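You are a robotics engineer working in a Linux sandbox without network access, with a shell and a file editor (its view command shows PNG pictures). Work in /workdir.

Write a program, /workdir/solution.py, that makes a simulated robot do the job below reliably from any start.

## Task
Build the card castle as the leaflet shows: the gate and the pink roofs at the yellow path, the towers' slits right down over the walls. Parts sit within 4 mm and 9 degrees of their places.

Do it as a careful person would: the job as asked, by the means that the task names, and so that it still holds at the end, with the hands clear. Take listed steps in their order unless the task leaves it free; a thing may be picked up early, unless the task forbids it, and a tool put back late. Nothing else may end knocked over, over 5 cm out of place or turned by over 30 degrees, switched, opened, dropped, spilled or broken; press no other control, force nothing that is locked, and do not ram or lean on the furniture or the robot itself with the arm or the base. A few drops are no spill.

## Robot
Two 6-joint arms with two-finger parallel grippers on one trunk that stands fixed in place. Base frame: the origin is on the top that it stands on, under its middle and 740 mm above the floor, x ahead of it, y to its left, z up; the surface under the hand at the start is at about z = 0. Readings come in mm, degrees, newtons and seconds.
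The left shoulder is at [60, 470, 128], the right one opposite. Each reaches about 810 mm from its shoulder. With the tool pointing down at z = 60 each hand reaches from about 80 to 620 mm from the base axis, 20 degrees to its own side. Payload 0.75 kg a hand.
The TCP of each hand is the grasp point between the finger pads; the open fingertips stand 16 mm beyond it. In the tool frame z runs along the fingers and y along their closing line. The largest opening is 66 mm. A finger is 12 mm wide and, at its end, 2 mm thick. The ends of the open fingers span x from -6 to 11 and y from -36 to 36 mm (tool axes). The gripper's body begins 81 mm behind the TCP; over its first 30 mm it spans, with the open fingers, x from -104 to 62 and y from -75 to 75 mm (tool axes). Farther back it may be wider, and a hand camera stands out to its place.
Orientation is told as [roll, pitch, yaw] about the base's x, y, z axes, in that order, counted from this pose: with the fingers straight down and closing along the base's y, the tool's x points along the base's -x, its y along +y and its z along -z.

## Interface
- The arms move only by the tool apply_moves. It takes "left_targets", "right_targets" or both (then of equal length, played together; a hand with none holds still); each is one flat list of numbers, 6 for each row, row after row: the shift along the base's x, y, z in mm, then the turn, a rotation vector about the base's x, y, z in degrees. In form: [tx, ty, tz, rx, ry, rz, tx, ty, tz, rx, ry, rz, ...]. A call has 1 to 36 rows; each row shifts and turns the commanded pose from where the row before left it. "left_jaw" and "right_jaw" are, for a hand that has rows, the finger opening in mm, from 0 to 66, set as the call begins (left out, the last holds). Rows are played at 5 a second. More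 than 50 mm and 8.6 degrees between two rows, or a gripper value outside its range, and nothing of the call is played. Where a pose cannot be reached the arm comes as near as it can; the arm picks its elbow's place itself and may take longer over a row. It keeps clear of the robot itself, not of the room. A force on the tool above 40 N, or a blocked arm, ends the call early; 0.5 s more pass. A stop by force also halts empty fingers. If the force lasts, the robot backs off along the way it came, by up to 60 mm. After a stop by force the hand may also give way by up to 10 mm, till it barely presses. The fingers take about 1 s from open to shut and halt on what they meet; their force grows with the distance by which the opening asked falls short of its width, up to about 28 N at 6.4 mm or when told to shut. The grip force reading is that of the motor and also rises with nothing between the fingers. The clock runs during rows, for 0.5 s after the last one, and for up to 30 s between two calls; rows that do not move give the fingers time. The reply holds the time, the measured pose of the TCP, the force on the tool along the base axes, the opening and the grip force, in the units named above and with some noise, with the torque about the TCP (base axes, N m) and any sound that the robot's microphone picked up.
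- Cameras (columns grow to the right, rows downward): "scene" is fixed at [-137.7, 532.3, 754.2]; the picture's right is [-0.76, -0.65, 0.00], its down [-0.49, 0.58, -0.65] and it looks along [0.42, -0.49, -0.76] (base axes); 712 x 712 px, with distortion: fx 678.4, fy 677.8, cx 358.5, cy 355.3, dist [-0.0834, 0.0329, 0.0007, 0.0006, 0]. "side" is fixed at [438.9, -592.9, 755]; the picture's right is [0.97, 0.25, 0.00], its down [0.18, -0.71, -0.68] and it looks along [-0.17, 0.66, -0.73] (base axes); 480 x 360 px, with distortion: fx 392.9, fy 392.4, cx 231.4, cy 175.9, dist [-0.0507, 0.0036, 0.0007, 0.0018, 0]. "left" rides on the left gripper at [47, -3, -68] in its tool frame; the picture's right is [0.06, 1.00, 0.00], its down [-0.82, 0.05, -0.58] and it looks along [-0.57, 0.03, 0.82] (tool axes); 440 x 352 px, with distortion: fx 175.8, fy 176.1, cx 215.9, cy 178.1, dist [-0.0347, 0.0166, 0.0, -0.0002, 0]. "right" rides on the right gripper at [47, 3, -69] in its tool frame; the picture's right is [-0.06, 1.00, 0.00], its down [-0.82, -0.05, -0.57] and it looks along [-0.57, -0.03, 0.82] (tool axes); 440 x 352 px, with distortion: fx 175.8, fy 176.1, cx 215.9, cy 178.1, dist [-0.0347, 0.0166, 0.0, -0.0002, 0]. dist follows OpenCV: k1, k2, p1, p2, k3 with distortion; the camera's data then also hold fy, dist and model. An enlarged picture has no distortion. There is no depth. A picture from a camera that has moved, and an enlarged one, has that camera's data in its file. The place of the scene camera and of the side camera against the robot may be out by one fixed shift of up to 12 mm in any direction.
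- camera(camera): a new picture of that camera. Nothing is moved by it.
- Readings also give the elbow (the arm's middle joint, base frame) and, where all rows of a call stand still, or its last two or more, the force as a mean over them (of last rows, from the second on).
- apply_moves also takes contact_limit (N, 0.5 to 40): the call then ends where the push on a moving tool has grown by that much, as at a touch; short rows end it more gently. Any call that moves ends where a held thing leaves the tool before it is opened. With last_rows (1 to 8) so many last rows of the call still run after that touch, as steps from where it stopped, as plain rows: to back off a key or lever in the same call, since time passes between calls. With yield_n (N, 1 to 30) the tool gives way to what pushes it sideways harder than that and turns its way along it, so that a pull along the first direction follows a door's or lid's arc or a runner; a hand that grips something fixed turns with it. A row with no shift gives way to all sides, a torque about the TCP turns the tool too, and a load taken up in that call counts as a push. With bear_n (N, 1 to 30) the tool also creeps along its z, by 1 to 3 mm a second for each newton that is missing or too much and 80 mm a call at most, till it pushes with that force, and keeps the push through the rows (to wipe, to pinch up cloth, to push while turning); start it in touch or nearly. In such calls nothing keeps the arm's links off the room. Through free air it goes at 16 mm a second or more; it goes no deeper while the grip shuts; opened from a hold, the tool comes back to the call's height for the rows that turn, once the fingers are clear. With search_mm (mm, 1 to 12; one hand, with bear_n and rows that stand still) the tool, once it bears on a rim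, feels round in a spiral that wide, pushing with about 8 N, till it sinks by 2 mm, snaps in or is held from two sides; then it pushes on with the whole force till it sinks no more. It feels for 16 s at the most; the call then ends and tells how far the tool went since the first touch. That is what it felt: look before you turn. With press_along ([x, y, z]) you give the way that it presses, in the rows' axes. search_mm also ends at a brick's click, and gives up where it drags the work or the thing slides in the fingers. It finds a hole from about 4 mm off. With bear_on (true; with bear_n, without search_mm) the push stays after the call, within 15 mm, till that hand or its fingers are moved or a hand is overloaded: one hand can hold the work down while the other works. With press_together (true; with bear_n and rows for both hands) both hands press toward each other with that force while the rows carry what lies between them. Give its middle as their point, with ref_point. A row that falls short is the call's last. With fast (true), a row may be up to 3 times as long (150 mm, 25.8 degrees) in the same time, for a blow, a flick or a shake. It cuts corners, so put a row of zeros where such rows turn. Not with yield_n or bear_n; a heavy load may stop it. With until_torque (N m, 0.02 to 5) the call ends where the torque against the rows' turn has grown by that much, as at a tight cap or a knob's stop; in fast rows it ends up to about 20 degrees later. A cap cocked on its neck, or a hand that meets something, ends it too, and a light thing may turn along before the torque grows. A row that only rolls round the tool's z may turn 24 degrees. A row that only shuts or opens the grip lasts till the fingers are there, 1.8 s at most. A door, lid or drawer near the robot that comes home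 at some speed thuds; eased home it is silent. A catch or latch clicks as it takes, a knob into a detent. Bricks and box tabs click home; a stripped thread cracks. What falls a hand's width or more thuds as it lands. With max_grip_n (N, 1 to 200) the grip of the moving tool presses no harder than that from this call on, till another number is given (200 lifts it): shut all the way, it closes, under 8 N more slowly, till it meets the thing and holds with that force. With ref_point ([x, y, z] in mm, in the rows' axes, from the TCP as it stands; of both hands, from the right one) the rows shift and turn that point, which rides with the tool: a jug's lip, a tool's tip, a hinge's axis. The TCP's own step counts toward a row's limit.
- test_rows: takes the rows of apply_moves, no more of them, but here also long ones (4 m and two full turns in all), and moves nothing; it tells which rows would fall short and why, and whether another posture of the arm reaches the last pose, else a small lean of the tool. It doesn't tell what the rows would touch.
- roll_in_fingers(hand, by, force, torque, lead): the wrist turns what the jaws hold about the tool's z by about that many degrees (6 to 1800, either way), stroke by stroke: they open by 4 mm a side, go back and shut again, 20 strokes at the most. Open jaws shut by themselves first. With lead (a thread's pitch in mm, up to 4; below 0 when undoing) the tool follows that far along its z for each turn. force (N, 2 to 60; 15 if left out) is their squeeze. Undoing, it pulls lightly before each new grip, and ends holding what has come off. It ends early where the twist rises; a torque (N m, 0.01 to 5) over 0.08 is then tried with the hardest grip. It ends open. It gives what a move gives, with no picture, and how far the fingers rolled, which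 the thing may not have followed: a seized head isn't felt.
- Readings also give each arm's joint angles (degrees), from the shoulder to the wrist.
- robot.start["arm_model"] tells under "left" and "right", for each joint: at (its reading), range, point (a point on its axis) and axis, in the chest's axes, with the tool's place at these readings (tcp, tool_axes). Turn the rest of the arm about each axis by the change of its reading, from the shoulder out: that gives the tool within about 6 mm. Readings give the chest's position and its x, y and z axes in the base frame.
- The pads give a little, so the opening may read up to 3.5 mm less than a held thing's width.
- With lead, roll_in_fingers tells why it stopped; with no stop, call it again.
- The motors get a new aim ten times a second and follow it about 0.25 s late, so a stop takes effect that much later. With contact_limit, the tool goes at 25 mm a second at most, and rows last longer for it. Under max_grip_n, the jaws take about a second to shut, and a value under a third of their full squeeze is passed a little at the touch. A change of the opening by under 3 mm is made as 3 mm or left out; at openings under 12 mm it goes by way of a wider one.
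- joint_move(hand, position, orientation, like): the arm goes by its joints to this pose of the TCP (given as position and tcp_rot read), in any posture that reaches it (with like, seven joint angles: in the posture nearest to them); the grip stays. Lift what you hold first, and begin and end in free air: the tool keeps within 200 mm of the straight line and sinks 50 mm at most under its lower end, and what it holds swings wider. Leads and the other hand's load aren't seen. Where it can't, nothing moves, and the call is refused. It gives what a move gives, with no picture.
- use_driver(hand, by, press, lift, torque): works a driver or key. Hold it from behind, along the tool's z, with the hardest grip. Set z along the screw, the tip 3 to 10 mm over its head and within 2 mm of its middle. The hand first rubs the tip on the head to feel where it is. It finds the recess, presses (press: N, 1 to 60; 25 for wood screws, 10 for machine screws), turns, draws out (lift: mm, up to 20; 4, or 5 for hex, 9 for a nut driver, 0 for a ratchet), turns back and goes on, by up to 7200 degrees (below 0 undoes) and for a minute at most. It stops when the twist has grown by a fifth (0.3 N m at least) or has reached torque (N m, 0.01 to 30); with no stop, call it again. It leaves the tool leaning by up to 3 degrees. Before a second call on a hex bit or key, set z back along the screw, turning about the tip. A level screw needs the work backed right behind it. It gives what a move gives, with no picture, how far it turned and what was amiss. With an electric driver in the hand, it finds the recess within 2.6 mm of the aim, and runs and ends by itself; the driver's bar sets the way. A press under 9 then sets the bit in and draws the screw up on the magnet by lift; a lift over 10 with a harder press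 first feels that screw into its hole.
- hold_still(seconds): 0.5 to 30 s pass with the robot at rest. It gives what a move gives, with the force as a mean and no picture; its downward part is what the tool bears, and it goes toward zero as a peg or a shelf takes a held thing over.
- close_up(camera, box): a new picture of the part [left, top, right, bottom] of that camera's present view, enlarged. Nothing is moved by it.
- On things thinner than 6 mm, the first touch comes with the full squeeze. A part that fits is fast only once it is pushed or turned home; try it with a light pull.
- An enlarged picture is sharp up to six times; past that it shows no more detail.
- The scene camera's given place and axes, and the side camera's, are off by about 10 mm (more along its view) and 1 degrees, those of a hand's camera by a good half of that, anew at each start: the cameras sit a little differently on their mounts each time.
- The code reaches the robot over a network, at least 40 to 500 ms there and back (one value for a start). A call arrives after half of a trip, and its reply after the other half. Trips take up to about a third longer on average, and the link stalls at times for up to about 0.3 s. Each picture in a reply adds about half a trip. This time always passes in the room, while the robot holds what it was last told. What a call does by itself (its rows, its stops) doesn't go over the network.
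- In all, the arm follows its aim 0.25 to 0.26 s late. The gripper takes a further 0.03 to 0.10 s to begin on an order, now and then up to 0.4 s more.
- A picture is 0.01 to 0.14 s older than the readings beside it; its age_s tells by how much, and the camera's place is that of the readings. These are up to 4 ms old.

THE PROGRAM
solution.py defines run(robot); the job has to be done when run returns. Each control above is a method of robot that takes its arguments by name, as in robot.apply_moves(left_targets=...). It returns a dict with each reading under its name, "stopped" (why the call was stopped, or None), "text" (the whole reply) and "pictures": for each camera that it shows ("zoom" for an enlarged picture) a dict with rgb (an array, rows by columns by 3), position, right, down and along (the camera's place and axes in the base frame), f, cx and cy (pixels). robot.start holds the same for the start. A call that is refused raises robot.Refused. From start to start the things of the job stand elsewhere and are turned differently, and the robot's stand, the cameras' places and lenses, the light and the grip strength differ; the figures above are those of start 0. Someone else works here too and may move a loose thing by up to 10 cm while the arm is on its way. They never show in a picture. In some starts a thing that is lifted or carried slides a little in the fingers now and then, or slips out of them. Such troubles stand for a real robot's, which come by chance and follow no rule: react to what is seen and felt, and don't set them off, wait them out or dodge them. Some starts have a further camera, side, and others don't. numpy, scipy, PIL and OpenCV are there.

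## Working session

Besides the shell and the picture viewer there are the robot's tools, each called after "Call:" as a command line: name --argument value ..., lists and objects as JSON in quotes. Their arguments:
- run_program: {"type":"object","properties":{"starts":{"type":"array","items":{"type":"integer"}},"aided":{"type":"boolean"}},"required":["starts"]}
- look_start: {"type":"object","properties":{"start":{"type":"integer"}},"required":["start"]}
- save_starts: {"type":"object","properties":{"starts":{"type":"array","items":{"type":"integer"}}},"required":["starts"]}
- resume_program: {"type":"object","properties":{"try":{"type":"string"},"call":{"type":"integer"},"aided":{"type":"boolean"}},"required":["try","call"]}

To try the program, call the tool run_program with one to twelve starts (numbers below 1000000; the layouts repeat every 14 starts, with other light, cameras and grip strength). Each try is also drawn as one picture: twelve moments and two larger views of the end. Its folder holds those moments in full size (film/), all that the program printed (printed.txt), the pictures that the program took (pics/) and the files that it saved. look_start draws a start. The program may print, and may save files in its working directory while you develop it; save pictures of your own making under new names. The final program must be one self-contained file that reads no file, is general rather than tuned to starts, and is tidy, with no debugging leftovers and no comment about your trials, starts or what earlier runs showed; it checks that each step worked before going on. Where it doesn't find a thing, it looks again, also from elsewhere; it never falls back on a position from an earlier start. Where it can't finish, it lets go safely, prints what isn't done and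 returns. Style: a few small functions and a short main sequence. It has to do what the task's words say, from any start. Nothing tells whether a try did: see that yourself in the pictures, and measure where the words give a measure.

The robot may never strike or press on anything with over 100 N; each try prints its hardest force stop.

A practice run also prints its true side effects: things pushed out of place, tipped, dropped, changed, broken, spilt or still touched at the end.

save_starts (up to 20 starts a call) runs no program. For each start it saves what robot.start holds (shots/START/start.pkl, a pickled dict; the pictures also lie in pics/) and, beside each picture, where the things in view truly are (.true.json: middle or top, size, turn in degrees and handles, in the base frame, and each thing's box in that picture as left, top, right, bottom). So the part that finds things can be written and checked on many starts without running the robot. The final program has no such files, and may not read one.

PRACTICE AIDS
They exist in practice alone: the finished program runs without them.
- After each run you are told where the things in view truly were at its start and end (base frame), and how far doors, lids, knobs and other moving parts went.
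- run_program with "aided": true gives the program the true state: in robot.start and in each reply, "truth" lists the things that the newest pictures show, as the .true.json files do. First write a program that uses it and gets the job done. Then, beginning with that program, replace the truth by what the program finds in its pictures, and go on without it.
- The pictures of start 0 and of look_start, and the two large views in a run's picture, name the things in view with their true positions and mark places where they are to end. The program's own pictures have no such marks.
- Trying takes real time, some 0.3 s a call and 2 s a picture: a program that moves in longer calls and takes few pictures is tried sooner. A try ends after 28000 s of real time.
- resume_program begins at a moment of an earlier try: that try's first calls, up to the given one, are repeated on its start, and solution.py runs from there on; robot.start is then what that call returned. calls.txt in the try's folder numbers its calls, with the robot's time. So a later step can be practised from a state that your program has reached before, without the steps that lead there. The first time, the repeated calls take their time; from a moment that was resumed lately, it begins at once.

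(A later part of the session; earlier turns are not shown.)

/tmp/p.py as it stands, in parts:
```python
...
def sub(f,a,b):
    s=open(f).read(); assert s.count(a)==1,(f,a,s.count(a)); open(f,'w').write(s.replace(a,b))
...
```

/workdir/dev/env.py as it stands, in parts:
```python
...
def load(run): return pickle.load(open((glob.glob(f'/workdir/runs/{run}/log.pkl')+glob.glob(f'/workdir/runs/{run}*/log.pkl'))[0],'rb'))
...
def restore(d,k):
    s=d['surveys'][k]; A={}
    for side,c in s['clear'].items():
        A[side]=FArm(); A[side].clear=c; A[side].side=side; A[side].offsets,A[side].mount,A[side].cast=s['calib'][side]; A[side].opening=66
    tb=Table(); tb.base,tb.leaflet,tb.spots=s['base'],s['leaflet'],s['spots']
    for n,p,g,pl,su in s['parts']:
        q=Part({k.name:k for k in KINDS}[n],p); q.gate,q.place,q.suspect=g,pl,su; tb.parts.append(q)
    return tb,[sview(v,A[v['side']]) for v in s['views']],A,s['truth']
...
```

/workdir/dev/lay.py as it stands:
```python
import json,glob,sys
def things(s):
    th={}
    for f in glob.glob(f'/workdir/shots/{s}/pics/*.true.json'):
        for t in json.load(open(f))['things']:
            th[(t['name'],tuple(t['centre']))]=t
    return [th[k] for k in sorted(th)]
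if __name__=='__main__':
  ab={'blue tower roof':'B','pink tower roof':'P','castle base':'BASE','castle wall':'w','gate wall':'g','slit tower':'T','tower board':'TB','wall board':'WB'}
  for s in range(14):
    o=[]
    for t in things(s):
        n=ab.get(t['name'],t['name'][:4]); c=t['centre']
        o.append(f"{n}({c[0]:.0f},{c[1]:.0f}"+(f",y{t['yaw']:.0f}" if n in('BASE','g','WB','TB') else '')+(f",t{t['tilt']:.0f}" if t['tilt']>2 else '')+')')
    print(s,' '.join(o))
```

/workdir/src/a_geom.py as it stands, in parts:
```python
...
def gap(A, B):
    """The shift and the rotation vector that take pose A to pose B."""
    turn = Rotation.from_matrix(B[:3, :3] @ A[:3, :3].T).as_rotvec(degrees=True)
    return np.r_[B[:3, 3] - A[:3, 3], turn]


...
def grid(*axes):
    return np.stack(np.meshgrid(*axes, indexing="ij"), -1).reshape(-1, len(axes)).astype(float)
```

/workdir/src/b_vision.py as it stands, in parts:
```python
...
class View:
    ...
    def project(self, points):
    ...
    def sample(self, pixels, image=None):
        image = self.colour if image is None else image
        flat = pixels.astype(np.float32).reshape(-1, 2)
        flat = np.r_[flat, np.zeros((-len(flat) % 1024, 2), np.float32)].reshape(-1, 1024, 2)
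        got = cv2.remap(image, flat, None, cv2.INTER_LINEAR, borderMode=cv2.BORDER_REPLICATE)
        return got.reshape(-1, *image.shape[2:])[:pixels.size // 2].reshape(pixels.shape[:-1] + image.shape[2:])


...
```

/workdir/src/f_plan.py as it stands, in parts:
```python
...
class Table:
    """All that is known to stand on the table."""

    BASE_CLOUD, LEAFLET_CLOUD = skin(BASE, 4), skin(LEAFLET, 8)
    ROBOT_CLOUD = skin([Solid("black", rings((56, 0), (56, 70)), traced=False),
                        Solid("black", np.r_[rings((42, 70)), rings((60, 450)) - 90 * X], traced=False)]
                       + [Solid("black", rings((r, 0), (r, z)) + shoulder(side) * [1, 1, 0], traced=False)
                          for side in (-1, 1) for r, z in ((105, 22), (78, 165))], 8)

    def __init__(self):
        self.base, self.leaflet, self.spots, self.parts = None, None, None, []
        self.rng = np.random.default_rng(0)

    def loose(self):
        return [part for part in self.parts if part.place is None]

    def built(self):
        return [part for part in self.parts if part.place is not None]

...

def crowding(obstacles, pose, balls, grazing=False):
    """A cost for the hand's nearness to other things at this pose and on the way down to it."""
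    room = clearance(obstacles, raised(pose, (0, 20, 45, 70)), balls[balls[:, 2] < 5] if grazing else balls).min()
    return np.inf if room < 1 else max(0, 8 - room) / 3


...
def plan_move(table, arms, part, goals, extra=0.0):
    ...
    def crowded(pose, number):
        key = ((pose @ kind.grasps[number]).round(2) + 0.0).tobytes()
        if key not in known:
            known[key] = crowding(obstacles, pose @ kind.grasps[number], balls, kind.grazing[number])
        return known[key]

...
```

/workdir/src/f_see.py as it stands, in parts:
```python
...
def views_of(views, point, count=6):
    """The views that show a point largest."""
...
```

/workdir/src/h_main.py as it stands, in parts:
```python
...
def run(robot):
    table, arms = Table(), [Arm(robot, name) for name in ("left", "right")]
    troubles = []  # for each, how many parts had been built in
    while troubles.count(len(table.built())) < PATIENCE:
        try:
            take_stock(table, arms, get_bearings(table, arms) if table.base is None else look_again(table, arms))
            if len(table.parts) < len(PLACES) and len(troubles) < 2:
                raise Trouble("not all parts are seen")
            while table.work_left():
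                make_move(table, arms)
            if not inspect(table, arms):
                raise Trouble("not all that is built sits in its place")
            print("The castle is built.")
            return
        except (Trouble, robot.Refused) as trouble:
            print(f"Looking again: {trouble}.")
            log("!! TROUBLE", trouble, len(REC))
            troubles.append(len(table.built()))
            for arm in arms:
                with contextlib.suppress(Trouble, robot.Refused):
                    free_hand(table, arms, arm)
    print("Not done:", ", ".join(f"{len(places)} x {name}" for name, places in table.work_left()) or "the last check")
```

```bash
cd /workdir; cat dev/hdr.py dev/x6.py dev/env.py dev/lg.sh /tmp/p.py dev/shots.py; cat dev/d2.py dev/t1.py dev/t2.py; ls runs
```

```text
import pickle, time as _time
np.set_printoptions(suppress=True, precision=2, linewidth=200)
_LOG = open("log.txt", "w")
_T0 = _time.time()
REC, START = [], []


def log(*a):
    print("%5.0f" % (_time.time() - _T0), *[str(round(float(x), 2) if isinstance(x, (float, np.floating)) else x).replace("np.float64", "").replace("array", "") for x in a], file=_LOG, flush=True)


class Spy:
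    def __init__(s, robot):
        s.robot, s.start, s.Refused, s.truth = robot, robot.start, robot.Refused, robot.start.get("truth")
        START.append(dict(robot.start)); SPY.append(s)

    def __getattr__(s, name):
        def call(**kw):
            r = getattr(s.robot, name)(**kw)
            s.truth = r.get("truth") or s.truth
            REC.append((name, kw, r))
            return r
        return call


def dump(**kw):
    pickle.dump(dict(rec=REC, start=START[0], **kw), open("log.pkl", "wb"))


SHOTS, SPY = [], []


def shot(view, solids, pose, others=()):
    names = {id(k.solids): n for n, k in dict(WALL=WALL, TOWER=TOWER, BLUE=BLUE, PINK=PINK).items()}
    names[id(BASE)] = "BASE"
    SHOTS.append(dict(pic=view.picture, pose=view.pose, hand=view.hand[0][1], opening=view.arm.opening, cast=view.arm.cast.copy(), items=[(names[id(solids)], pose)],
                      others=[(names[id(s)], T) for s, T in others if id(s) in names], truth=SPY[0].truth))
    return "#%d" % (len(SHOTS) - 1)


SURVEYS = []


def snapshot(table, views):
    SURVEYS.append(dict(base=table.base, leaflet=table.leaflet, spots=table.spots, call=len(REC), parts=[(p.kind.name, p.pose, p.gate, p.place, p.suspect) for p in table.parts],
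                        clear={v.arm.side: v.arm.clear for v in views}, calib={v.arm.side: (v.arm.offsets, v.arm.mount, v.arm.cast) for v in views},
                        views=[dict(pic=v.picture, pose=v.pose, hand=v.hand[0][1], opening=66, cast=v.arm.cast.copy(), side=v.arm.side) for v in views],
                        truth=[t for _, _, r in REC[-45:] for t in r.get("truth") or []]))
    return len(SURVEYS) - 1


def truth_of(part):
    T = [t for t in SPY[0].truth or [] if part.name.split()[0] in t["name"] and ("roof" in t["name"]) == ("roof" in part.name) and "board" not in t["name"]]
    if T:
        t = min(T, key=lambda t: np.linalg.norm(t["centre"] - part.middle))
        return t["centre"], t["yaw"], t["tilt"]


PATIENCE = 3
_run, TABLES = run, []
_ti = Table.__init__
def _init(s): _ti(s); TABLES.append(s)
Table.__init__ = _init


def run(robot):
    try:
        _run(Spy(robot))
    except BaseException:
        import traceback; log(traceback.format_exc()); print(traceback.format_exc())
    dump(shots=SHOTS, surveys=SURVEYS)
import sys,glob,pickle,time
sys.path.insert(0,'/workdir/dev')
for f in sorted(glob.glob('/workdir/src/*.py')): exec(compile(open(f).read(),f,'exec'))
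import plot as PL
np.set_printoptions(suppress=True,precision=2,linewidth=190)
def log(*a): print(*[round(float(x),2) if isinstance(x,(float,np.floating)) else x for x in a])
def note(*a,**k): pass
def load(run): return pickle.load(open((glob.glob(f'/workdir/runs/{run}/log.pkl')+glob.glob(f'/workdir/runs/{run}*/log.pkl'))[0],'rb'))
class Replay:
    class Refused(Exception): pass
    def __init__(s,d,start): s.rec,s.k,s.start=d['rec'],0,start
    def __getattr__(s,name):
        def call(**kw):
            n,_,r=s.rec[s.k]; s.k+=1; assert n==name,(n,name,s.k); return r
        return call
def draw(view,rgb,items,scale=2,others=(),col=(255,0,0),im=None):
    if im is None: im=cv2.resize(rgb,None,fx=scale,fy=scale,interpolation=cv2.INTER_CUBIC)
    for solids,pose in items:
        P,out,i,o=outline(view,solids,pose,others)
        if len(P):
            for u in (view.project(apply(pose,P))+.5)*scale-.5: cv2.circle(im,(int(round(u[0]*16)),int(round(u[1]*16))),12,col,-1,cv2.LINE_AA,4)
    return im
def sview(s,arm=None):
    v=View(s['pic'],s['pose'],s['cast']); v.hand=[(finger_model(s['opening'],.8),s['hand'])]; v.close=False; v.arm=arm; return v
class FArm: pass
def restore(d,k):
    s=d['surveys'][k]; A={}
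    for side,c in s['clear'].items():
        A[side]=FArm(); A[side].clear=c; A[side].side=side; A[side].offsets,A[side].mount,A[side].cast=s['calib'][side]; A[side].opening=66
    tb=Table(); tb.base,tb.leaflet,tb.spots=s['base'],s['leaflet'],s['spots']
    for n,p,g,pl,su in s['parts']:
        q=Part({k.name:k for k in KINDS}[n],p); q.gate,q.place,q.suspect=g,pl,su; tb.parts.append(q)
    return tb,[sview(v,A[v['side']]) for v in s['views']],A,s['truth']
def read_pose(r,h): return frame(Rotation.from_euler('xyz',r[h+'_tcp_rot'],degrees=True).as_matrix()@TOOL_DOWN,r[h+'_position'])
#!/bin/bash
# short view of a run's log
for r in "$@"; do for d in /workdir/runs/$r*; do echo "### $d"; grep -E "== move|!!|study|doors|Error|File |costs|base again|calibration|fingers|${PAT:-zzzz}" $d/log.txt | cut -c1-${W:-150}; tail -1 $d/log.txt | cut -c1-100; done; done
import re
def sub(f,a,b):
    s=open(f).read(); assert s.count(a)==1,(f,a,s.count(a)); open(f,'w').write(s.replace(a,b))
def block(f,start,end,new):
    s=open(f).read(); i=s.index(start); j=s.index(end,i+1) if end else len(s); open(f,'w').write(s[:i]+new+s[j:])
exec(open('/workdir/dev/env.py').read())
def sol(n): return BASE if n=='BASE' else globals()[n].solids
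def shot_view(s):
    v=View(s['pic'],s['pose'],s['cast']); v.hand=[(finger_model(s['opening'],.8),s['hand'])]; return v
if __name__=='__main__' and sys.argv[0].endswith('shots.py'):
    d=load(sys.argv[1]); S=d['shots']
    sel=range(len(S)) if len(sys.argv)<3 else eval(sys.argv[2])
    sc=float(sys.argv[3]) if len(sys.argv)>3 else 1.2
    ims=[]
    for k in sel:
        s=S[k]; v=shot_view(s)
        im=draw(v,s['pic']['rgb'],[(sol(n),T) for n,T in s['items']],sc,[(sol(n),T) for n,T in s['others']]); cv2.putText(im,f"{k}",(5,15),0,.5,(255,255,0),1); ims.append(im)
    PL.grid(ims,int(sys.argv[4]) if len(sys.argv)>4 else 3,'/tmp/a.png')
exec(open('/workdir/dev/det.py').read())
from multiprocessing import Pool
def clear(arms,V):
    for a in arms:
        W=[v for v in V if v.arm is a]
        m=np.pad((np.percentile([v.colour[1:-1,1:-1,0] for v in W],85,axis=0)>4.55).astype(np.float32),1)
        a.clear=cv2.erode(m,np.ones((7,7)))
LOG=[]
def log(*a): LOG.append(a)
def getvotes(s,V):
    f=f'/tmp/vo_{s}.pkl'
    if os.path.exists(f):
        vo=Votes.__new__(Votes); sh,vo.cells,vo.grounds=pickle.load(open(f,'rb')); vo.shares=dict(zip(KINDS,sh))
    else:
        vo=Votes(V,[]); pickle.dump(([vo.shares[k] for k in KINDS],vo.cells,vo.grounds),open(f,'wb'))
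    return vo
def one(s):
    arms,V,base,T=survey(f'017_start{s}'); clear(arms,V); t0=time.time()
    vo=getvotes(s,V); o=f"{s} votes {time.time()-t0:.0f}"
    tb=Table(); tb.base=base; rng=np.random.default_rng(0); del LOG[:]
    t=[t for t in T if t['name']=='castle base'][0]; fix=inv(base@inv(frame(t['yaw']*Z,[*t['centre'][:2],0])))
    tb.leaflet=find_leaflet(V,vo,rng); t=[t for t in T if t['name']=='castle leaflet'][0]
    o+=f" {(apply(tb.leaflet,[96,0,0])-t['centre'])[:2].round()}"; LOG.append(0)
    t0=time.time(); find_parts(tb,V,vo)
    for l0,l in zip(LOG,LOG[1:]):
        if l[0]=='slits': continue
        TT=[t for t in T if t['name'] in KN and KN[t['name']].name==l[1]]; m=apply(fix,l[2]); t=min(TT,key=lambda t:np.linalg.norm(t['centre']-m)); e=np.linalg.norm(t['centre']-m)
        if l[1][0] in 'bp' and e<8: continue
        if l[0]=='  not' and e>15 and l[5]<.4: continue
        if l[1]=='tower' and 'found' in l[0]: p=min(tb.parts,key=lambda p:np.linalg.norm(p.middle-l[2])); o+=f" <{wrap(heading((fix@p.pose)[:,0])-t['yaw']):.0f} {l0[1]:.0f}/{l0[2]:.0f}>"
        o+=(' ' if 'found' in l[0] else ' NO')+f"{l[1][0]}{l[5]*100:.0f}"+(f"[{e:.0f},{l[3]-t['tilt']:.0f}]" if e<15 else "(%d,%d,%d)"%tuple(m))
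    for w in tb.of_kind(WALL):
        f=confirm(tb,views_of(V,w.middle),w,np.array([10,10,3,1.5,1.5,15])); w.pose=f.pose; t=min([t for t in T if KN.get(t['name']) is WALL],key=lambda t:np.linalg.norm(t['centre']-apply(fix,w.middle))); o+=f" |{t['name'][0]}{door_darkness(tb,V,w):.2f}/{f.share:.2f}[{np.linalg.norm(t['centre']-apply(fix,w.middle)):.0f}]"
    o+=f" n={len(tb.parts)} {time.time()-t0:.0f}s"
    pickle.dump([(p.kind.name,p.pose) for p in tb.parts],open(f'/tmp/tb_{s}.pkl','wb'))
    return o
if __name__=='__main__':
    with Pool(2) as P: print(*P.map(one,eval(sys.argv[1])),sep='\n')
exec(open('/workdir/dev/t2.py').read().split("if __name__")[0])
L=[]
def log(*a): L.append(a)
for n,tb,p,C,far,t in cases(*sys.argv[1:]):
    out=[]; P=p.pose
    for W in (C,far,far+C):
        p.darkness,p.pose=0,P; find_slits(tb,W,p); out.append('%3.0f/%3.0f %4.0f%s'%(L[-1][1],L[-1][2],wrap(heading(p.pose[:3,0])-t['yaw']) if p.tilt<20 else wrap(3*L[-1][3]),'+-'[L[-1][4]<0]))
    print(n,'%3.0f'%p.tilt,' | '.join(out))
exec(open('/workdir/dev/det.py').read())
import re
from PIL import Image
def cases(*runs):
 for run in runs:
  for dr in sorted(glob.glob(f'/workdir/runs/{run}*')):
    d=load(dr.split('/')[-1])
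    for line in open(dr+'/log.txt'):
        m=re.search(r'survey (\d+)',line)
        if m: tb,V,A,T=restore(d,int(m.group(1)))
        if 'study tower' in line and '#' in line:
            S=[d['shots'][int(n)] for n in re.findall(r'#(\d+)',line)]; C=[sview(s) for s in S]
            for v in C: v.close=True
            p=Part(TOWER,S[0]['items'][0][1]); tb.parts=[Part(dict(WALL=WALL,TOWER=TOWER,BLUE=BLUE,PINK=PINK)[n],P) for n,P in S[0]['others'] if n!='BASE']+[p]
            t=min((t for t in S[-1]['truth'] if t['name']=='slit tower'),key=lambda t:np.linalg.norm(t['centre']-p.middle))
            yield dr[-11:],tb,p,C,views_of(V,p.middle),t
if __name__=='__main__':
  rows=[]
  for k,(n,tb,p,C,far,t) in enumerate(cases('021')):
    if k not in (2,3,6,9,17): continue
    turns,heights=grid(np.arange(-90,270,2),np.arange(0,96,1.)).reshape(180,-1,2).transpose(2,0,1); outward=spin(2,turns)[...,0]; row=[]
    for view in C+far[:6]:
        scenery=tb.scenery(but=p); pose=fit_model([view],TUBE,p.pose,[2,2,2,1,1,1],scenery,(4,3)).pose
        points=apply(pose,TOWER_RADIUS*outward+heights[...,None]*Z); rays,pixels=unit(points-view.eye),view.project(points)
        first=cast_rays([(TUBE,pose),*scenery,*view.hand],view.eye,rays.reshape(-1,3))[0].reshape(turns.shape)
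        facing=-(rays@pose[:3,:3]*outward).sum(-1); seen=(first==0)&view.holds(pixels)&(facing>.2)
        im=view.sample(pixels,view.picture['rgb'])*seen[...,None]; im[[45,90,157],:4]=255,0,0; im[-1]=0,0,255
        row.append(np.swapaxes(im,0,1)[::-1])
    rows.append(np.hstack(row+[0*row[0]]*(9-len(row))))
  Image.fromarray(cv2.resize(np.vstack(rows).astype(np.uint8),None,fx=1.2,fy=1.6)).save('/tmp/a.png')
002_start1
003_start3
004_start0
004_start3
004_start6
005_start3
006_start3
007_start3
008_start3
009_start0
009_start1
009_start10
009_start12
009_start2
009_start4
010_start3
011_start3
012_start3
013_start3
014_start6
014_start9
015_start6
015_start9
016_start6
016_start9
017_start0
017_start1
017_start10
017_start11
017_start12
017_start13
017_start2
017_start20
017_start4
017_start5
017_start7
017_start8
018_start13
018_start6
019_start13
019_start6
020_start0
020_start13
020_start2
020_start7
021_start0
021_start13
021_start2
021_start7
```

```bash
cd /workdir; W=170 dev/lg.sh 021_start7 021_start13; python3 dev/lay.py | head -80
```

```text
### /workdir/runs/021_start7
    5 fingers left [ 4.59 -2.64 -5.95  0.04  0.12  0.56] 0.97 136
   35 fingers right [ 3.    2.58 -2.92 -0.22  0.57  0.11] 0.98 140
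   77 calibration 38 34 [  0.2   0.2   0.   -0.4   1.5   0.1   0.4   0.4  -0.5  -0.   -0.1   0.   -0.2  -0.1  -0.3  -0.3   2.7  -3.5  -0.5   0.4  -0.    0.   -0.8  -0.  -
  119 study wall [ 239. -201.   39.] [ 0.5  -1.15 -3.29 -0.21  0.54 -0.22] 0.69 #0 #1 #2
  122 study tower [  31. -136.   54.] [-0.29 -0.11 -0.27 -0.04 -0.26 -0.53] 0.82 #3 #4 #5
  126 study tower [ 38. 232.  55.] [ 0.45 -0.67  0.44 -0.28 -0.16 -0.21] 0.91 #6 #7 #8
  130 study tower [  94. -332.   48.] [ 0.31  0.52  1.75 -0.09 -0.52 -0.48] 0.85 #9 #10 #11
  133 study tower [-48. 273.  24.] [ -0.22  -0.15  -0.33 -89.15  10.41   0.53] 0.73 #12 #13 #14
  133 doors [(0.05278801918029785), (0.6275136470794678), (0.0719461441040039), (0.08372807502746582)]
  147 costs [(([ 239., -201.]), [(0.4)])]
  147 == move gate [ 239. -201.   39.] 0 [250.  15.  12.] right 0.37 -20.0 124
  165 costs [(([ 284., -202.]), [(2.1), (0.2), (1.5)]), (([ 193., -202.]), [(2.1), (0.2), (1.5)]), (([ 149., -202.]), [(2.1), (0.2), (1.5)])]
  165 == move wall [ 193. -202.   41.] 2 [122.  39.  13.] right 0.2 -30.0 161
  172 !! TROUBLE stopped in row 11 (right hand): the held thing left the tool; the commanded pose is now the measured one 175
  197 base again [-0.15  1.05 -0.61  0.05 -0.16  0.09] 0.76
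  223 !! TROUBLE not all parts are seen 226
  254 base again [-0.29  1.4  -0.69  0.12 -0.01 -0.04] 0.79
  276 costs [(([ 284., -202.]), [(2.2), (0.2), (1.5)]), (([ 149., -202.]), [(2.2), (0.2), (1.5)])]
  276 == move wall [ 284. -202.   43.] 2 [122.  40.  12.] right 0.2 -30.0 278
  339 !! TROUBLE the wall doesn't go in 394
  339 !! TROUBLE the wall doesn't go in 394
### /workdir/runs/021_start13
    5 fingers left [ 2.62  1.15 -8.77  0.32  0.14  0.14] 0.99 136
   35 fingers right [ 5.29  5.78 -0.13 -0.39  0.34 -0.16] 0.99 143
   78 calibration 38 33 [ -1.6   0.7  -0.3   1.5  -3.2  -1.4  -0.3  -0.1  -0.1  -0.2  -0.2  -0.   -0.3   0.3  -0.3  -2.6   2.6  -2.    0.4   0.5  -0.   -0.   -0.2  -0.   
  118 study tower [ 209. -220.   55.] [ 0.52 -1.16  1.23 -0.2   0.22 -0.34] 0.86 #0 #1 #2
  123 study tower [ 248. -331.   54.] [-0.69 -0.66  1.35 -0.27  0.1  -0.5 ] 0.94 #3 #4 #5
  128 study tower [228. 272.  53.] [ 1.57  0.5   1.67  0.37 -0.2   0.32] 0.68 #6 #7 #8
  134 study tower [363.  93.  20.] [  0.79   1.21  -1.82 -42.37  78.35  -1.86] 0.77 #9 #10 #11
  134 doors [(0.04457676410675049), (0.05564689636230469), (0.7505826354026794), (0.059069037437438965)]
  148 costs [(([ 61., 207.]), [(0.2)])]
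  148 == move gate [ 61. 207.  39.] 0 [119. -37.  12.] left 0.24 -25.0 118
  164 costs [(([107., 204.]), [(0.4), (0.6), (0.0)]), (([152., 200.]), [(0.3), (0.6), (0.0)]), (([ 15., 210.]), [(0.4), (4.3), (0.4)])]
  164 == move wall [152. 200.  42.] 3 [188.  26.  14.] left 0.01 -20.0 152
  168 !! TROUBLE a wall isn't where it was 156
  192 base again [-0.89 -0.53 -2.16  0.16 -0.18  0.17] 0.89
  204 study wall [152. 201.  38.] [ 3.82 -0.28 -3.21 -0.63 -5.   -0.05] 0.6 #39 #40 #41
  204 costs [(([107., 204.]), [(0.5), (0.6), (0.0)]), (([152., 201.]), [(0.5), (0.6), (0.0)]), (([ 15., 210.]), [(0.5), (3.4), (0.4)])]
  204 == move wall [152. 201.  38.] 3 [187.  26.  12.] left 0.01 -20.0 214
  221 costs [(([107., 204.]), [(0.4), (0.6)]), (([ 15., 210.]), [(0.4), (4.7)])]
  221 == move wall [ 15. 210.  39.] 1 [ 182. -104.   14.] left 0.35 -35.0 250
  241 costs [(([107., 204.]), [(0.6)])]
  241 == move wall [107. 204.  42.] 2 [250. -42.  13.] left 0.61 -10.0 289
  260 costs [(([ 209., -220.]), [(0.1), (0.0), (0.0), (0.0)]), (([ 248., -331.]), [(0.1), (0.0), (0.0), (0.0)]), (([228., 272.]), [(0.0), (0.4), (0.1), (0.0)]), (([363., 
  260 == move tower [ 248. -331.   54.] 6 [ 246. -108.   13.] right 0.01 -20.0 327
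  290 costs [(([ 209., -220.]), [(0.1), (0.0), (0.0)]), (([228., 272.]), [(0.0), (0.4), (0.0)]), (([363.,  93.]), [30, 30, 30])]
  290 == move tower [ 209. -220.   55.] 5 [ 116. -103.   14.] right 0.01 -20.0 381
  319 costs [(([228., 272.]), [(0.0), (0.0)]), (([363.,  93.]), [30, 30])]
  319 == move tower [228. 272.  53.] 7 [251.  21.  10.] left 0.01 -20.0 439
  352 costs [(([363.,  93.]), [30])]
  358 == move tower [363.  93.  20.] None [222. 234.   6.] left 8.21 -75.0 496
  372 costs [(([222., 234.]), [(0.0)])]
  372 == move tower [222. 234.  54.] 4 [123.  28.  13.] left 0.01 -20.0 520
  402 costs [(([ 131., -196.]), [(0.0), (0.0)]), (([  -2., -310.]), [(1.7), (1.7)])]
  402 == move blue roof [ 131. -196.   40.] 10 [ 248. -107.   99.] right 0.02 -20.0 572
  421 costs [(([  -2., -310.]), [(1.7)])]
  421 == move blue roof [  -2. -310.   40.] 11 [254.  23.  98.] right 1.74 -35.0 611
  423 !! TROUBLE out of reach 614
  449 base again [-1.2   0.53 -1.7   0.16 -0.12  0.51] 0.86
  460 study blue roof [  -3. -310.   41.] [-0.13 -0.27  0.78 -0.03  0.35  4.56] 0.91 #385 #386 #387
  460 costs [(([  -3., -310.]), [(0.6)])]
  460 == move blue roof [  -3. -310.   41.] 11 [252.  24.  97.] right 0.57 -35.0 672
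  463 !! TROUBLE the fingers met something 681
  489 base again [-0.98  0.34 -1.83  0.1  -0.05  0.17] 0.9
  500 study blue roof [  -4. -310.   40.] [-0.22 -0.14 -0.29 -0.04  0.52  1.28] 0.91 #411 #412 #413
  500 costs [(([  -4., -310.]), [(0.4)])]
  500 == move blue roof [  -4. -310.   40.] 11 [253.  24.  97.] right 0.4 -35.0 739
  501 !! TROUBLE out of reach 742
  501 !! TROUBLE out of reach 742
0 B(202,112,t13) B(353,271) BASE(216,-49,y-91) w(215,-263) w(260,-262) w(350,-261) g(305,-262,y91) P(207,243) P(331,156) T(10,195,t90) T(107,293) T(125,-329) T(158,-217) TB(219,214,y92) WB(235,-263,y91)
1 B(28,-286) B(133,-218) BASE(210,-4,y-92) cast(443,-105) w(10,200) w(100,200) w(145,200) coin(330,-695) g(55,200,y-90) P(44,-201) P(153,-305) T(239,270) T(257,141) T(307,-313,t58) T(309,-152,t90) TB(125,-260,y-101)
2 B(25,-323) B(129,-187) BASE(160,-30,y-90) cast(438,-56) w(-4,220) w(85,212) w(130,208) coin(330,-695) g(40,216,y-95) P(7,-214) P(135,-324) T(138,78,t75) T(211,-174) T(211,283) T(318,-292,t90) TB(110,-258,y-89)
3 B(26,-288) B(152,-215) BASE(201,-26,y-92) cast(443,-65) w(-1,220) w(89,216) w(134,214) coin(330,-695) g(44,218,y-93) P(36,-179) P(142,-301) T(201,281) T(209,144) T(248,-195) T(273,-325) TB(147,-258,y-97)
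4 B(2,-288) B(125,-120,t21) BASE(182,39,y-89) w(-10,262) w(80,255) w(125,252) coin(330,-645) g(35,258,y-94) P(3,-152) P(117,-260) T(160,359,t9) T(186,-257) T(232,218) T(244,-189) TB(122,-217,y-96)
5 B(-8,-290) B(125,-167) BASE(166,21,y-87) cast(470,-90) w(10,251) w(99,259) w(144,263) coin(330,-645) g(54,255,y-85) P(13,-168) P(136,-308,t17) T(189,336) T(195,246) T(217,-368,t90) T(320,-85,t90) TB(125,-210,y-90)
6 B(16,-285,t17) B(153,-163) BASE(166,26,y-90) w(29,265) w(119,264) w(164,264) coin(330,-645) g(74,264,y-90) P(20,-148) P(140,-248) T(209,192) T(217,312) T(256,-259) T(258,-146) TB(147,-205,y-98) WB(144,264,y-90)
7 B(171,227) B(284,319) BASE(192,28,y79) w(155,-200) w(200,-200) w(290,-200) g(245,-200,y90) P(178,326) P(299,231) T(-42,274,t90) T(37,-135) T(43,233) T(101,-330) TB(173,270,y88) WB(175,-200,y90)
8 B(-17,-288,t17) B(143,-200) BASE(169,-32,y-93) w(32,182) w(122,187) w(167,189) coin(330,-695) g(77,184,y-87) P(6,-196) P(166,-272) T(216,168) T(235,-191) T(236,327) T(248,-318) TB(137,-263,y-93) WB(147,188,y-87)
9 B(-17,-263,t18) B(150,-190) BASE(181,2,y-93) w(42,208) w(132,213) w(177,215) coin(330,-645) g(87,210,y-87) P(21,-141) P(136,-275) T(198,372) T(213,-270) T(265,186) T(275,-210) TB(143,-232,y-99) WB(157,214,y-87)
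10 B(14,-282) B(148,-222) BASE(184,-7,y-91) cast(461,-93) w(42,218) w(132,211) w(177,208) g(87,215,y-94) P(0,-174,t20) P(145,-345) T(217,152) T(224,-122,t78) T(226,-305) T(236,273) TB(144,-264,y-95) WB(157,210,y-94)
11 B(2,-330) B(105,-212) BASE(173,-42,y85) w(-7,201) w(83,202) w(128,202) coin(330,-695) g(38,201,y-90) P(7,-256) P(104,-298) T(168,-290) T(190,285) T(204,160) T(212,-204) TB(104,-255,y-91) WB(108,202,y-90)
12 B(4,-257) B(125,-167) BASE(160,20,y-90) cast(432,4) w(6,235) w(95,243) w(140,247) coin(330,-645) g(51,239,y-85) P(44,-112,t17) P(125,-253) T(198,-82,t75) T(227,173) T(228,409,t90) T(251,-370,t90) TB(125,-210,y-90)
13 B(3,-309) B(134,-193) BASE(184,-36,y-91) cast(509,-66) w(11,210) w(101,206) w(146,204) coin(330,-695) g(56,208,y-92) P(22,-195) P(134,-275) T(212,-214) T(219,276) T(255,-325) T(360,99,t90) TB(135,-256,y-88)
```

```bash
cd /workdir; cat > /tmp/e.py <<'EOF'
exec(open('/tmp/p.py').read())
f='src/f_plan.py'
sub(f,"((105, 22), (78, 165))","((105, 22), (100, 180))")
sub(f,"""        self.rng = np.random.default_rng(0)
""","""        self.mishaps = []  # where the hands were when something went wrong
        self.rng = np.random.default_rng(0)
""")
sub(f,"""def crowding(obstacles, pose""",'''def misgiving(table, pose):
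    """A cost for a hand's pose that is much like one at which something went wrong."""
    return sum(3 * np.exp(-np.square(gap(pose, other) / [40, 40, 120, 20, 20, 20]).sum()) for other in table.mishaps)


def crowding(obstacles, pose''')
sub(f,"""        key = ((pose @ kind.grasps[number]).round(2) + 0.0).tobytes()
        if key not in known:
            known[key] = crowding(obstacles, pose @ kind.grasps[number], balls, kind.grazing[number])
""","""        tool = pose @ kind.grasps[number]
        key = (tool.round(2) + 0.0).tobytes()
        if key not in known:
            known[key] = crowding(obstacles, tool, balls, kind.grazing[number]) + misgiving(table, tool)
""")
sub('src/h_main.py',"""            troubles.append(len(table.built()))
""","""            troubles.append(len(table.built()))
            table.mishaps += [arm.pose for arm in arms]
""")
EOF
python3 /tmp/e.py
cat > /tmp/v.py <<'EOF'
exec(open('/workdir/dev/env.py').read())
d=load('021_start7'); tb,V,A,T=restore(d,1)
p=np.array([159,31,18.])
ims=[]
for v in views_of(V,p,12):
    u=v.project(p); im=cv2.getRectSubPix(v.picture['rgb'],(130,104),(float(u[0]),float(u[1])))
    ims.append(cv2.resize(im,None,fx=3,fy=3,interpolation=cv2.INTER_CUBIC))
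PL.grid(ims,4,'/tmp/a.png')
EOF
python3 /tmp/v.py
```

```text
(no output)
```

View /tmp/a.png

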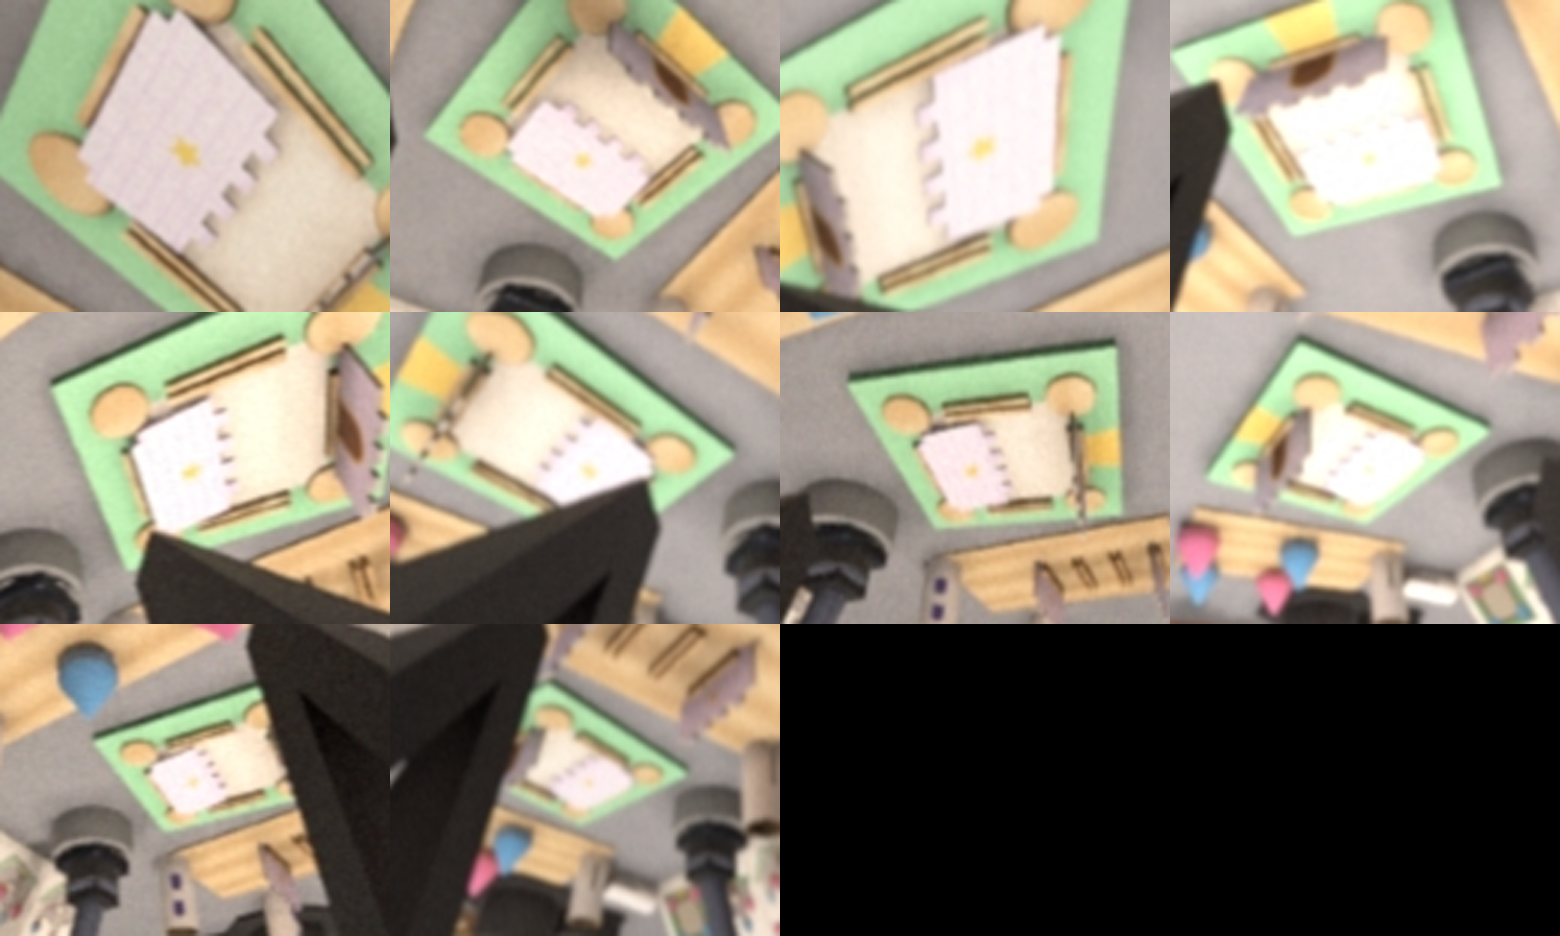

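```bash
cd /workdir; cat > /tmp/v.py <<'EOF'
exec(open('/workdir/dev/env.py').read())
d=load('021_start7')
for k in (1,2):
  tb,V,A,T=restore(d,k)
  p=np.array([159,31,18.])
  for v in views_of(V,p,12):
    row=[]
    for q in ([150,10,19],[150,55,19],[215,25,12],[190,110,12],[330,40,0]):
        u=v.project(np.array(q,float)+grid([-3,0,3],[-3,0,3],[0])); row.append(np.median(v.sample(u),0))
    print(v.arm.side,*row, v.sample(v.project(np.array([[150,10,19.]])),v.picture['rgb']))
EOF
python3 /tmp/v.py; grep -n "survey\|found\|  not" runs/021_start7/log.txt | sed -n 20,70p | cut -c1-100
```

```text
1 [5.42 0.   0.1 ] [5.42 0.01 0.09] [ 5.4 -0.  -0. ] [ 5.18 -0.28 -0.18] [ 5.08 -0.01  0.06] [[232 214 215]]
1 [ 5.53 -0.01  0.1 ] [ 5.54 -0.02  0.1 ] [ 5.45  0.02 -0.02] [ 5.23 -0.28 -0.19] [ 5.06 -0.02  0.06] [[254 239 240]]
-1 [ 5.55 -0.03  0.08] [ 5.55 -0.03  0.08] [ 5.51 -0.01 -0.  ] [ 5.33 -0.23 -0.19] [ 5.2  -0.02  0.06] [[255 249 250]]
-1 [ 5.57 -0.06  0.07] [ 5.57 -0.06  0.07] [ 5.54 -0.05  0.04] [ 5.44 -0.21 -0.16] [ 5.32 -0.01  0.06] [[255 255 255]]
1 [ 5.56 -0.06  0.1 ] [ 5.57 -0.07  0.1 ] [ 5.52 -0.06 -0.01] [ 5.36 -0.28 -0.18] [ 5.2  -0.01  0.06] [[254 251 253]]
-1 [ 5.57 -0.05  0.08] [ 5.54 -0.04  0.08] [ 5.53 -0.04 -0.01] [ 5.29 -0.03 -0.19] [ 5.21 -0.02  0.06] [[255 252 255]]
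1 [5.52 0.01 0.1 ] [5.52 0.   0.1 ] [ 5.48  0.   -0.  ] [ 5.26 -0.29 -0.19] [ 5.15 -0.01  0.06] [[255 235 236]]
-1 [ 5.57 -0.06  0.08] [ 5.57 -0.06  0.08] [ 5.44 -0.02  0.01] [ 5.35 -0.05 -0.19] [ 5.31 -0.02  0.06] [[255 255 255]]
1 [ 5.55 -0.04  0.09] [ 5.55 -0.04  0.1 ] [ 5.52 -0.04 -0.01] [ 5.32 -0.29 -0.18] [ 3.77  0.05 -0.01] [[255 247 248]]
-1 [5.53 0.   0.09] [ 5.53 -0.    0.08] [ 5.44  0.   -0.01] [ 5.17 -0.01 -0.18] [3.7  0.01 0.01] [[254 237 241]]
1 [5.52 0.01 0.1 ] [ 5.53 -0.02  0.09] [ 5.49 -0.   -0.01] [ 5.16 -0.27 -0.19] [ 5.15 -0.01  0.06] [[255 235 237]]
1 [5.49 0.01 0.1 ] [5.49 0.   0.1 ] [ 5.47 -0.   -0.  ] [ 5.25 -0.28 -0.18] [ 5.14 -0.01  0.06] [[246 227 227]]
1 [ 5.53 -0.    0.1 ] [ 5.52 -0.    0.1 ] [ 5.42  0.02 -0.02] [ 5.21 -0.29 -0.19] [ 5.   -0.01  0.06] [[254 236 238]]
-1 [ 5.57 -0.06  0.07] [ 5.57 -0.06  0.07] [ 5.51 -0.05  0.02] [3.87 0.07 0.02] [ 5.26 -0.02  0.06] [[255 255 255]]
-1 [ 5.57 -0.06  0.08] [ 5.57 -0.06  0.08] [ 5.51 -0.03  0.03] [ 5.44 -0.22 -0.17] [ 5.29 -0.02  0.05] [[254 254 255]]
1 [5.52 0.   0.1 ] [ 5.53 -0.01  0.1 ] [ 5.5  -0.02 -0.01] [ 5.28 -0.29 -0.19] [ 4.35  0.01 -0.01] [[253 233 233]]
1 [5.45 0.01 0.1 ] [5.46 0.01 0.1 ] [ 5.43 -0.   -0.01] [ 5.19 -0.29 -0.19] [ 5.08 -0.02  0.06] [[237 216 219]]
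-1 [ 5.57 -0.06  0.07] [ 5.57 -0.06  0.07] [ 5.35 -0.    0.01] [ 5.38 -0.05 -0.19] [ 5.32 -0.01  0.06] [[255 254 254]]
1 [5.5  0.01 0.1 ] [5.51 0.01 0.1 ] [ 5.47  0.   -0.  ] [ 5.25 -0.3  -0.19] [3.4  0.1  0.04] [[254 231 232]]
-1 [ 5.57 -0.05  0.08] [ 5.57 -0.06  0.08] [ 5.48 -0.02 -0.  ] [ 5.2  -0.01 -0.2 ] [3.65 0.06 0.01] [[254 253 255]]
95:  203   not wall [199.  92.  44.] 0 0 0.08 30
96:  203   not wall [197.  95.  44.] 9 0 0.1 29
97:  204   not wall [194.  79.  43.] 9 0 0.11 42
98:  204   not wall [120.  40.  44.] 0 0 0.03 11
99:  204   not wall [118.  39.  44.] 9 0 0.04 17
100:  204   not wall [122.  39.  44.] 9 0 0.05 19
101:  204   not wall [179. -31.  43.] 0 0 0.06 23
102:  205   not wall [171. -45.  45.] 9 0 0.09 30
103:  205   not wall [174. -29.  44.] 9 0 0.05 15
104:  205   not wall [ 323. -203.   43.] 0 0 0.06 23
105:  205   not wall [ 236. -203.   43.] 0 0 0.01 4
106:  205   not wall [ 189. -202.   38.] 1 0 0.02 4
107:  206   not wall [ 102. -201.   38.] 1 0 0.01 2
108:  206   not wall [  99. -396.   42.] 0 0 0.62 8
109:  207   not wall [ 111. -370.   36.] 0 0 0.17 18
110:  207   not wall [111. 482.  42.] 0 0 0.1 11
111:  208   not wall [319. 252.  36.] 0 0 0.08 22
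112:  209   not wall [104. 514.  42.] 0 0 0.09 15
113:  209   not wall [315. 236.  36.] 0 0 0.12 38
114:  210   not wall [116. 507.  36.] 0 0 0.13 22
115:  211   not wall [-13. 471.  80.] 114 0 0.33 14
116:  212   not wall [ -79. -449.   84.] 92 0 0.37 17
117:  212   not wall [306. 202.  49.] 25 0 0.07 27
118:  213   not wall [124. 474.  22.] 38 0 0.2 14
119:  213   not wall [  96. -418.   39.] 11 0 0.27 3
120:  215   not wall [-127.  129.   82.] 108 0 0.41 57
121:  215   not wall [-86.  -3.  99.] 78 0 0.17 40
122:  216   not wall [-84.  68. 103.] 88 0 0.28 39
123:  216   not wall [-110.   16.   91.] 60 0 0.14 24
124:  217   not wall [ -64. -516.   65.] 92 0 0.38 24
125:  217   not wall [186. 335.  51.] 74 0 0.23 58
126:  218   not wall [-69.  61. 114.] 89 0 0.21 35
127:  218   not wall [ 283. -200.   39.] 1 0 0.71 169
128:  219   not wall [ 296. -203.   40.] 23 0 0.22 66
129:  219   not wall [ 296. -202.   27.] 47 0 0.08 25
130:  219   not wall [ 305. -203.   24.] 62 0 0.07 22
131:  219   not wall [ 283. -201.   39.] 1 0 0.72 206
132:  219   not wall [ 279. -201.   34.] 23 0 0.11 16
133:  220   not wall [ 276. -200.   27.] 39 0 0.19 45
134:  220   not wall [ 259. -196.   29.] 56 0 0.05 15
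135:  220   not wall [255.  11.  43.] 16 0 0.14 28
136:  220   not wall [261.  11.  38.] 30 0 0.07 18
137:  220   not wall [269.   8.  35.] 43 0 0.06 19
138:  220   not wall [269.  10.  27.] 61 0 0.08 25
139:  221   not wall [243.  22.  42.] 12 0 0.12 22
140:  221   not wall [241.  21.  35.] 22 0 0.12 24
141:  221   not wall [235.  23.  33.] 37 0 0.08 21
142:  221   not wall [229.  22.  27.] 60 0 0.04 11
143:  222   not wall [ 149. -202.   41.] 1 0 0.79 245
144:  222   not wall [ 160. -203.   27.] 29 0 0.1 26
145:  222   not wall [ 166. -201.   23.] 43 0 0.05 17
```

```bash
cd /workdir; grep -n "refit wall" runs/021_start13/log.txt | head -8 | cut -c1-160; python3 dev/shots.py 021_start13 "[12,13,37,38,39,40]" 1.15
```

```text
68:  166 refit wall [-2.34  0.32 -0.83  0.04  3.33  0.43] 0.51 [136, 43, 48] #32
69:  168 refit wall [-2.03  0.03 -0.22 -0.13  3.45 -0.  ] 0.49 [121] #33
93:  205 refit wall [-0.51  0.08  0.14  0.01  0.45  0.08] 0.83 [226, 57, 65] #42
94:  207 refit wall [ 0.1  -0.08 -0.27  0.02  0.07  0.03] 0.81 [194] #43
96:  210 refit wall [ 0.53  1.25 -0.12 -0.12 -1.73  0.03] 0.97 [177] #44
97:  212 refit wall [-0.03  0.06 -0.05  0.04  0.02 -0.02] 0.95 [157] #45
101:  214 refit wall [-0.01  0.    0.   -0.01 -0.    0.01] 0.86 [142] #48
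104:  215 refit wall [-0.02 -0.04  0.05 -0.1  -0.    0.01] 0.94 [157] #50
```

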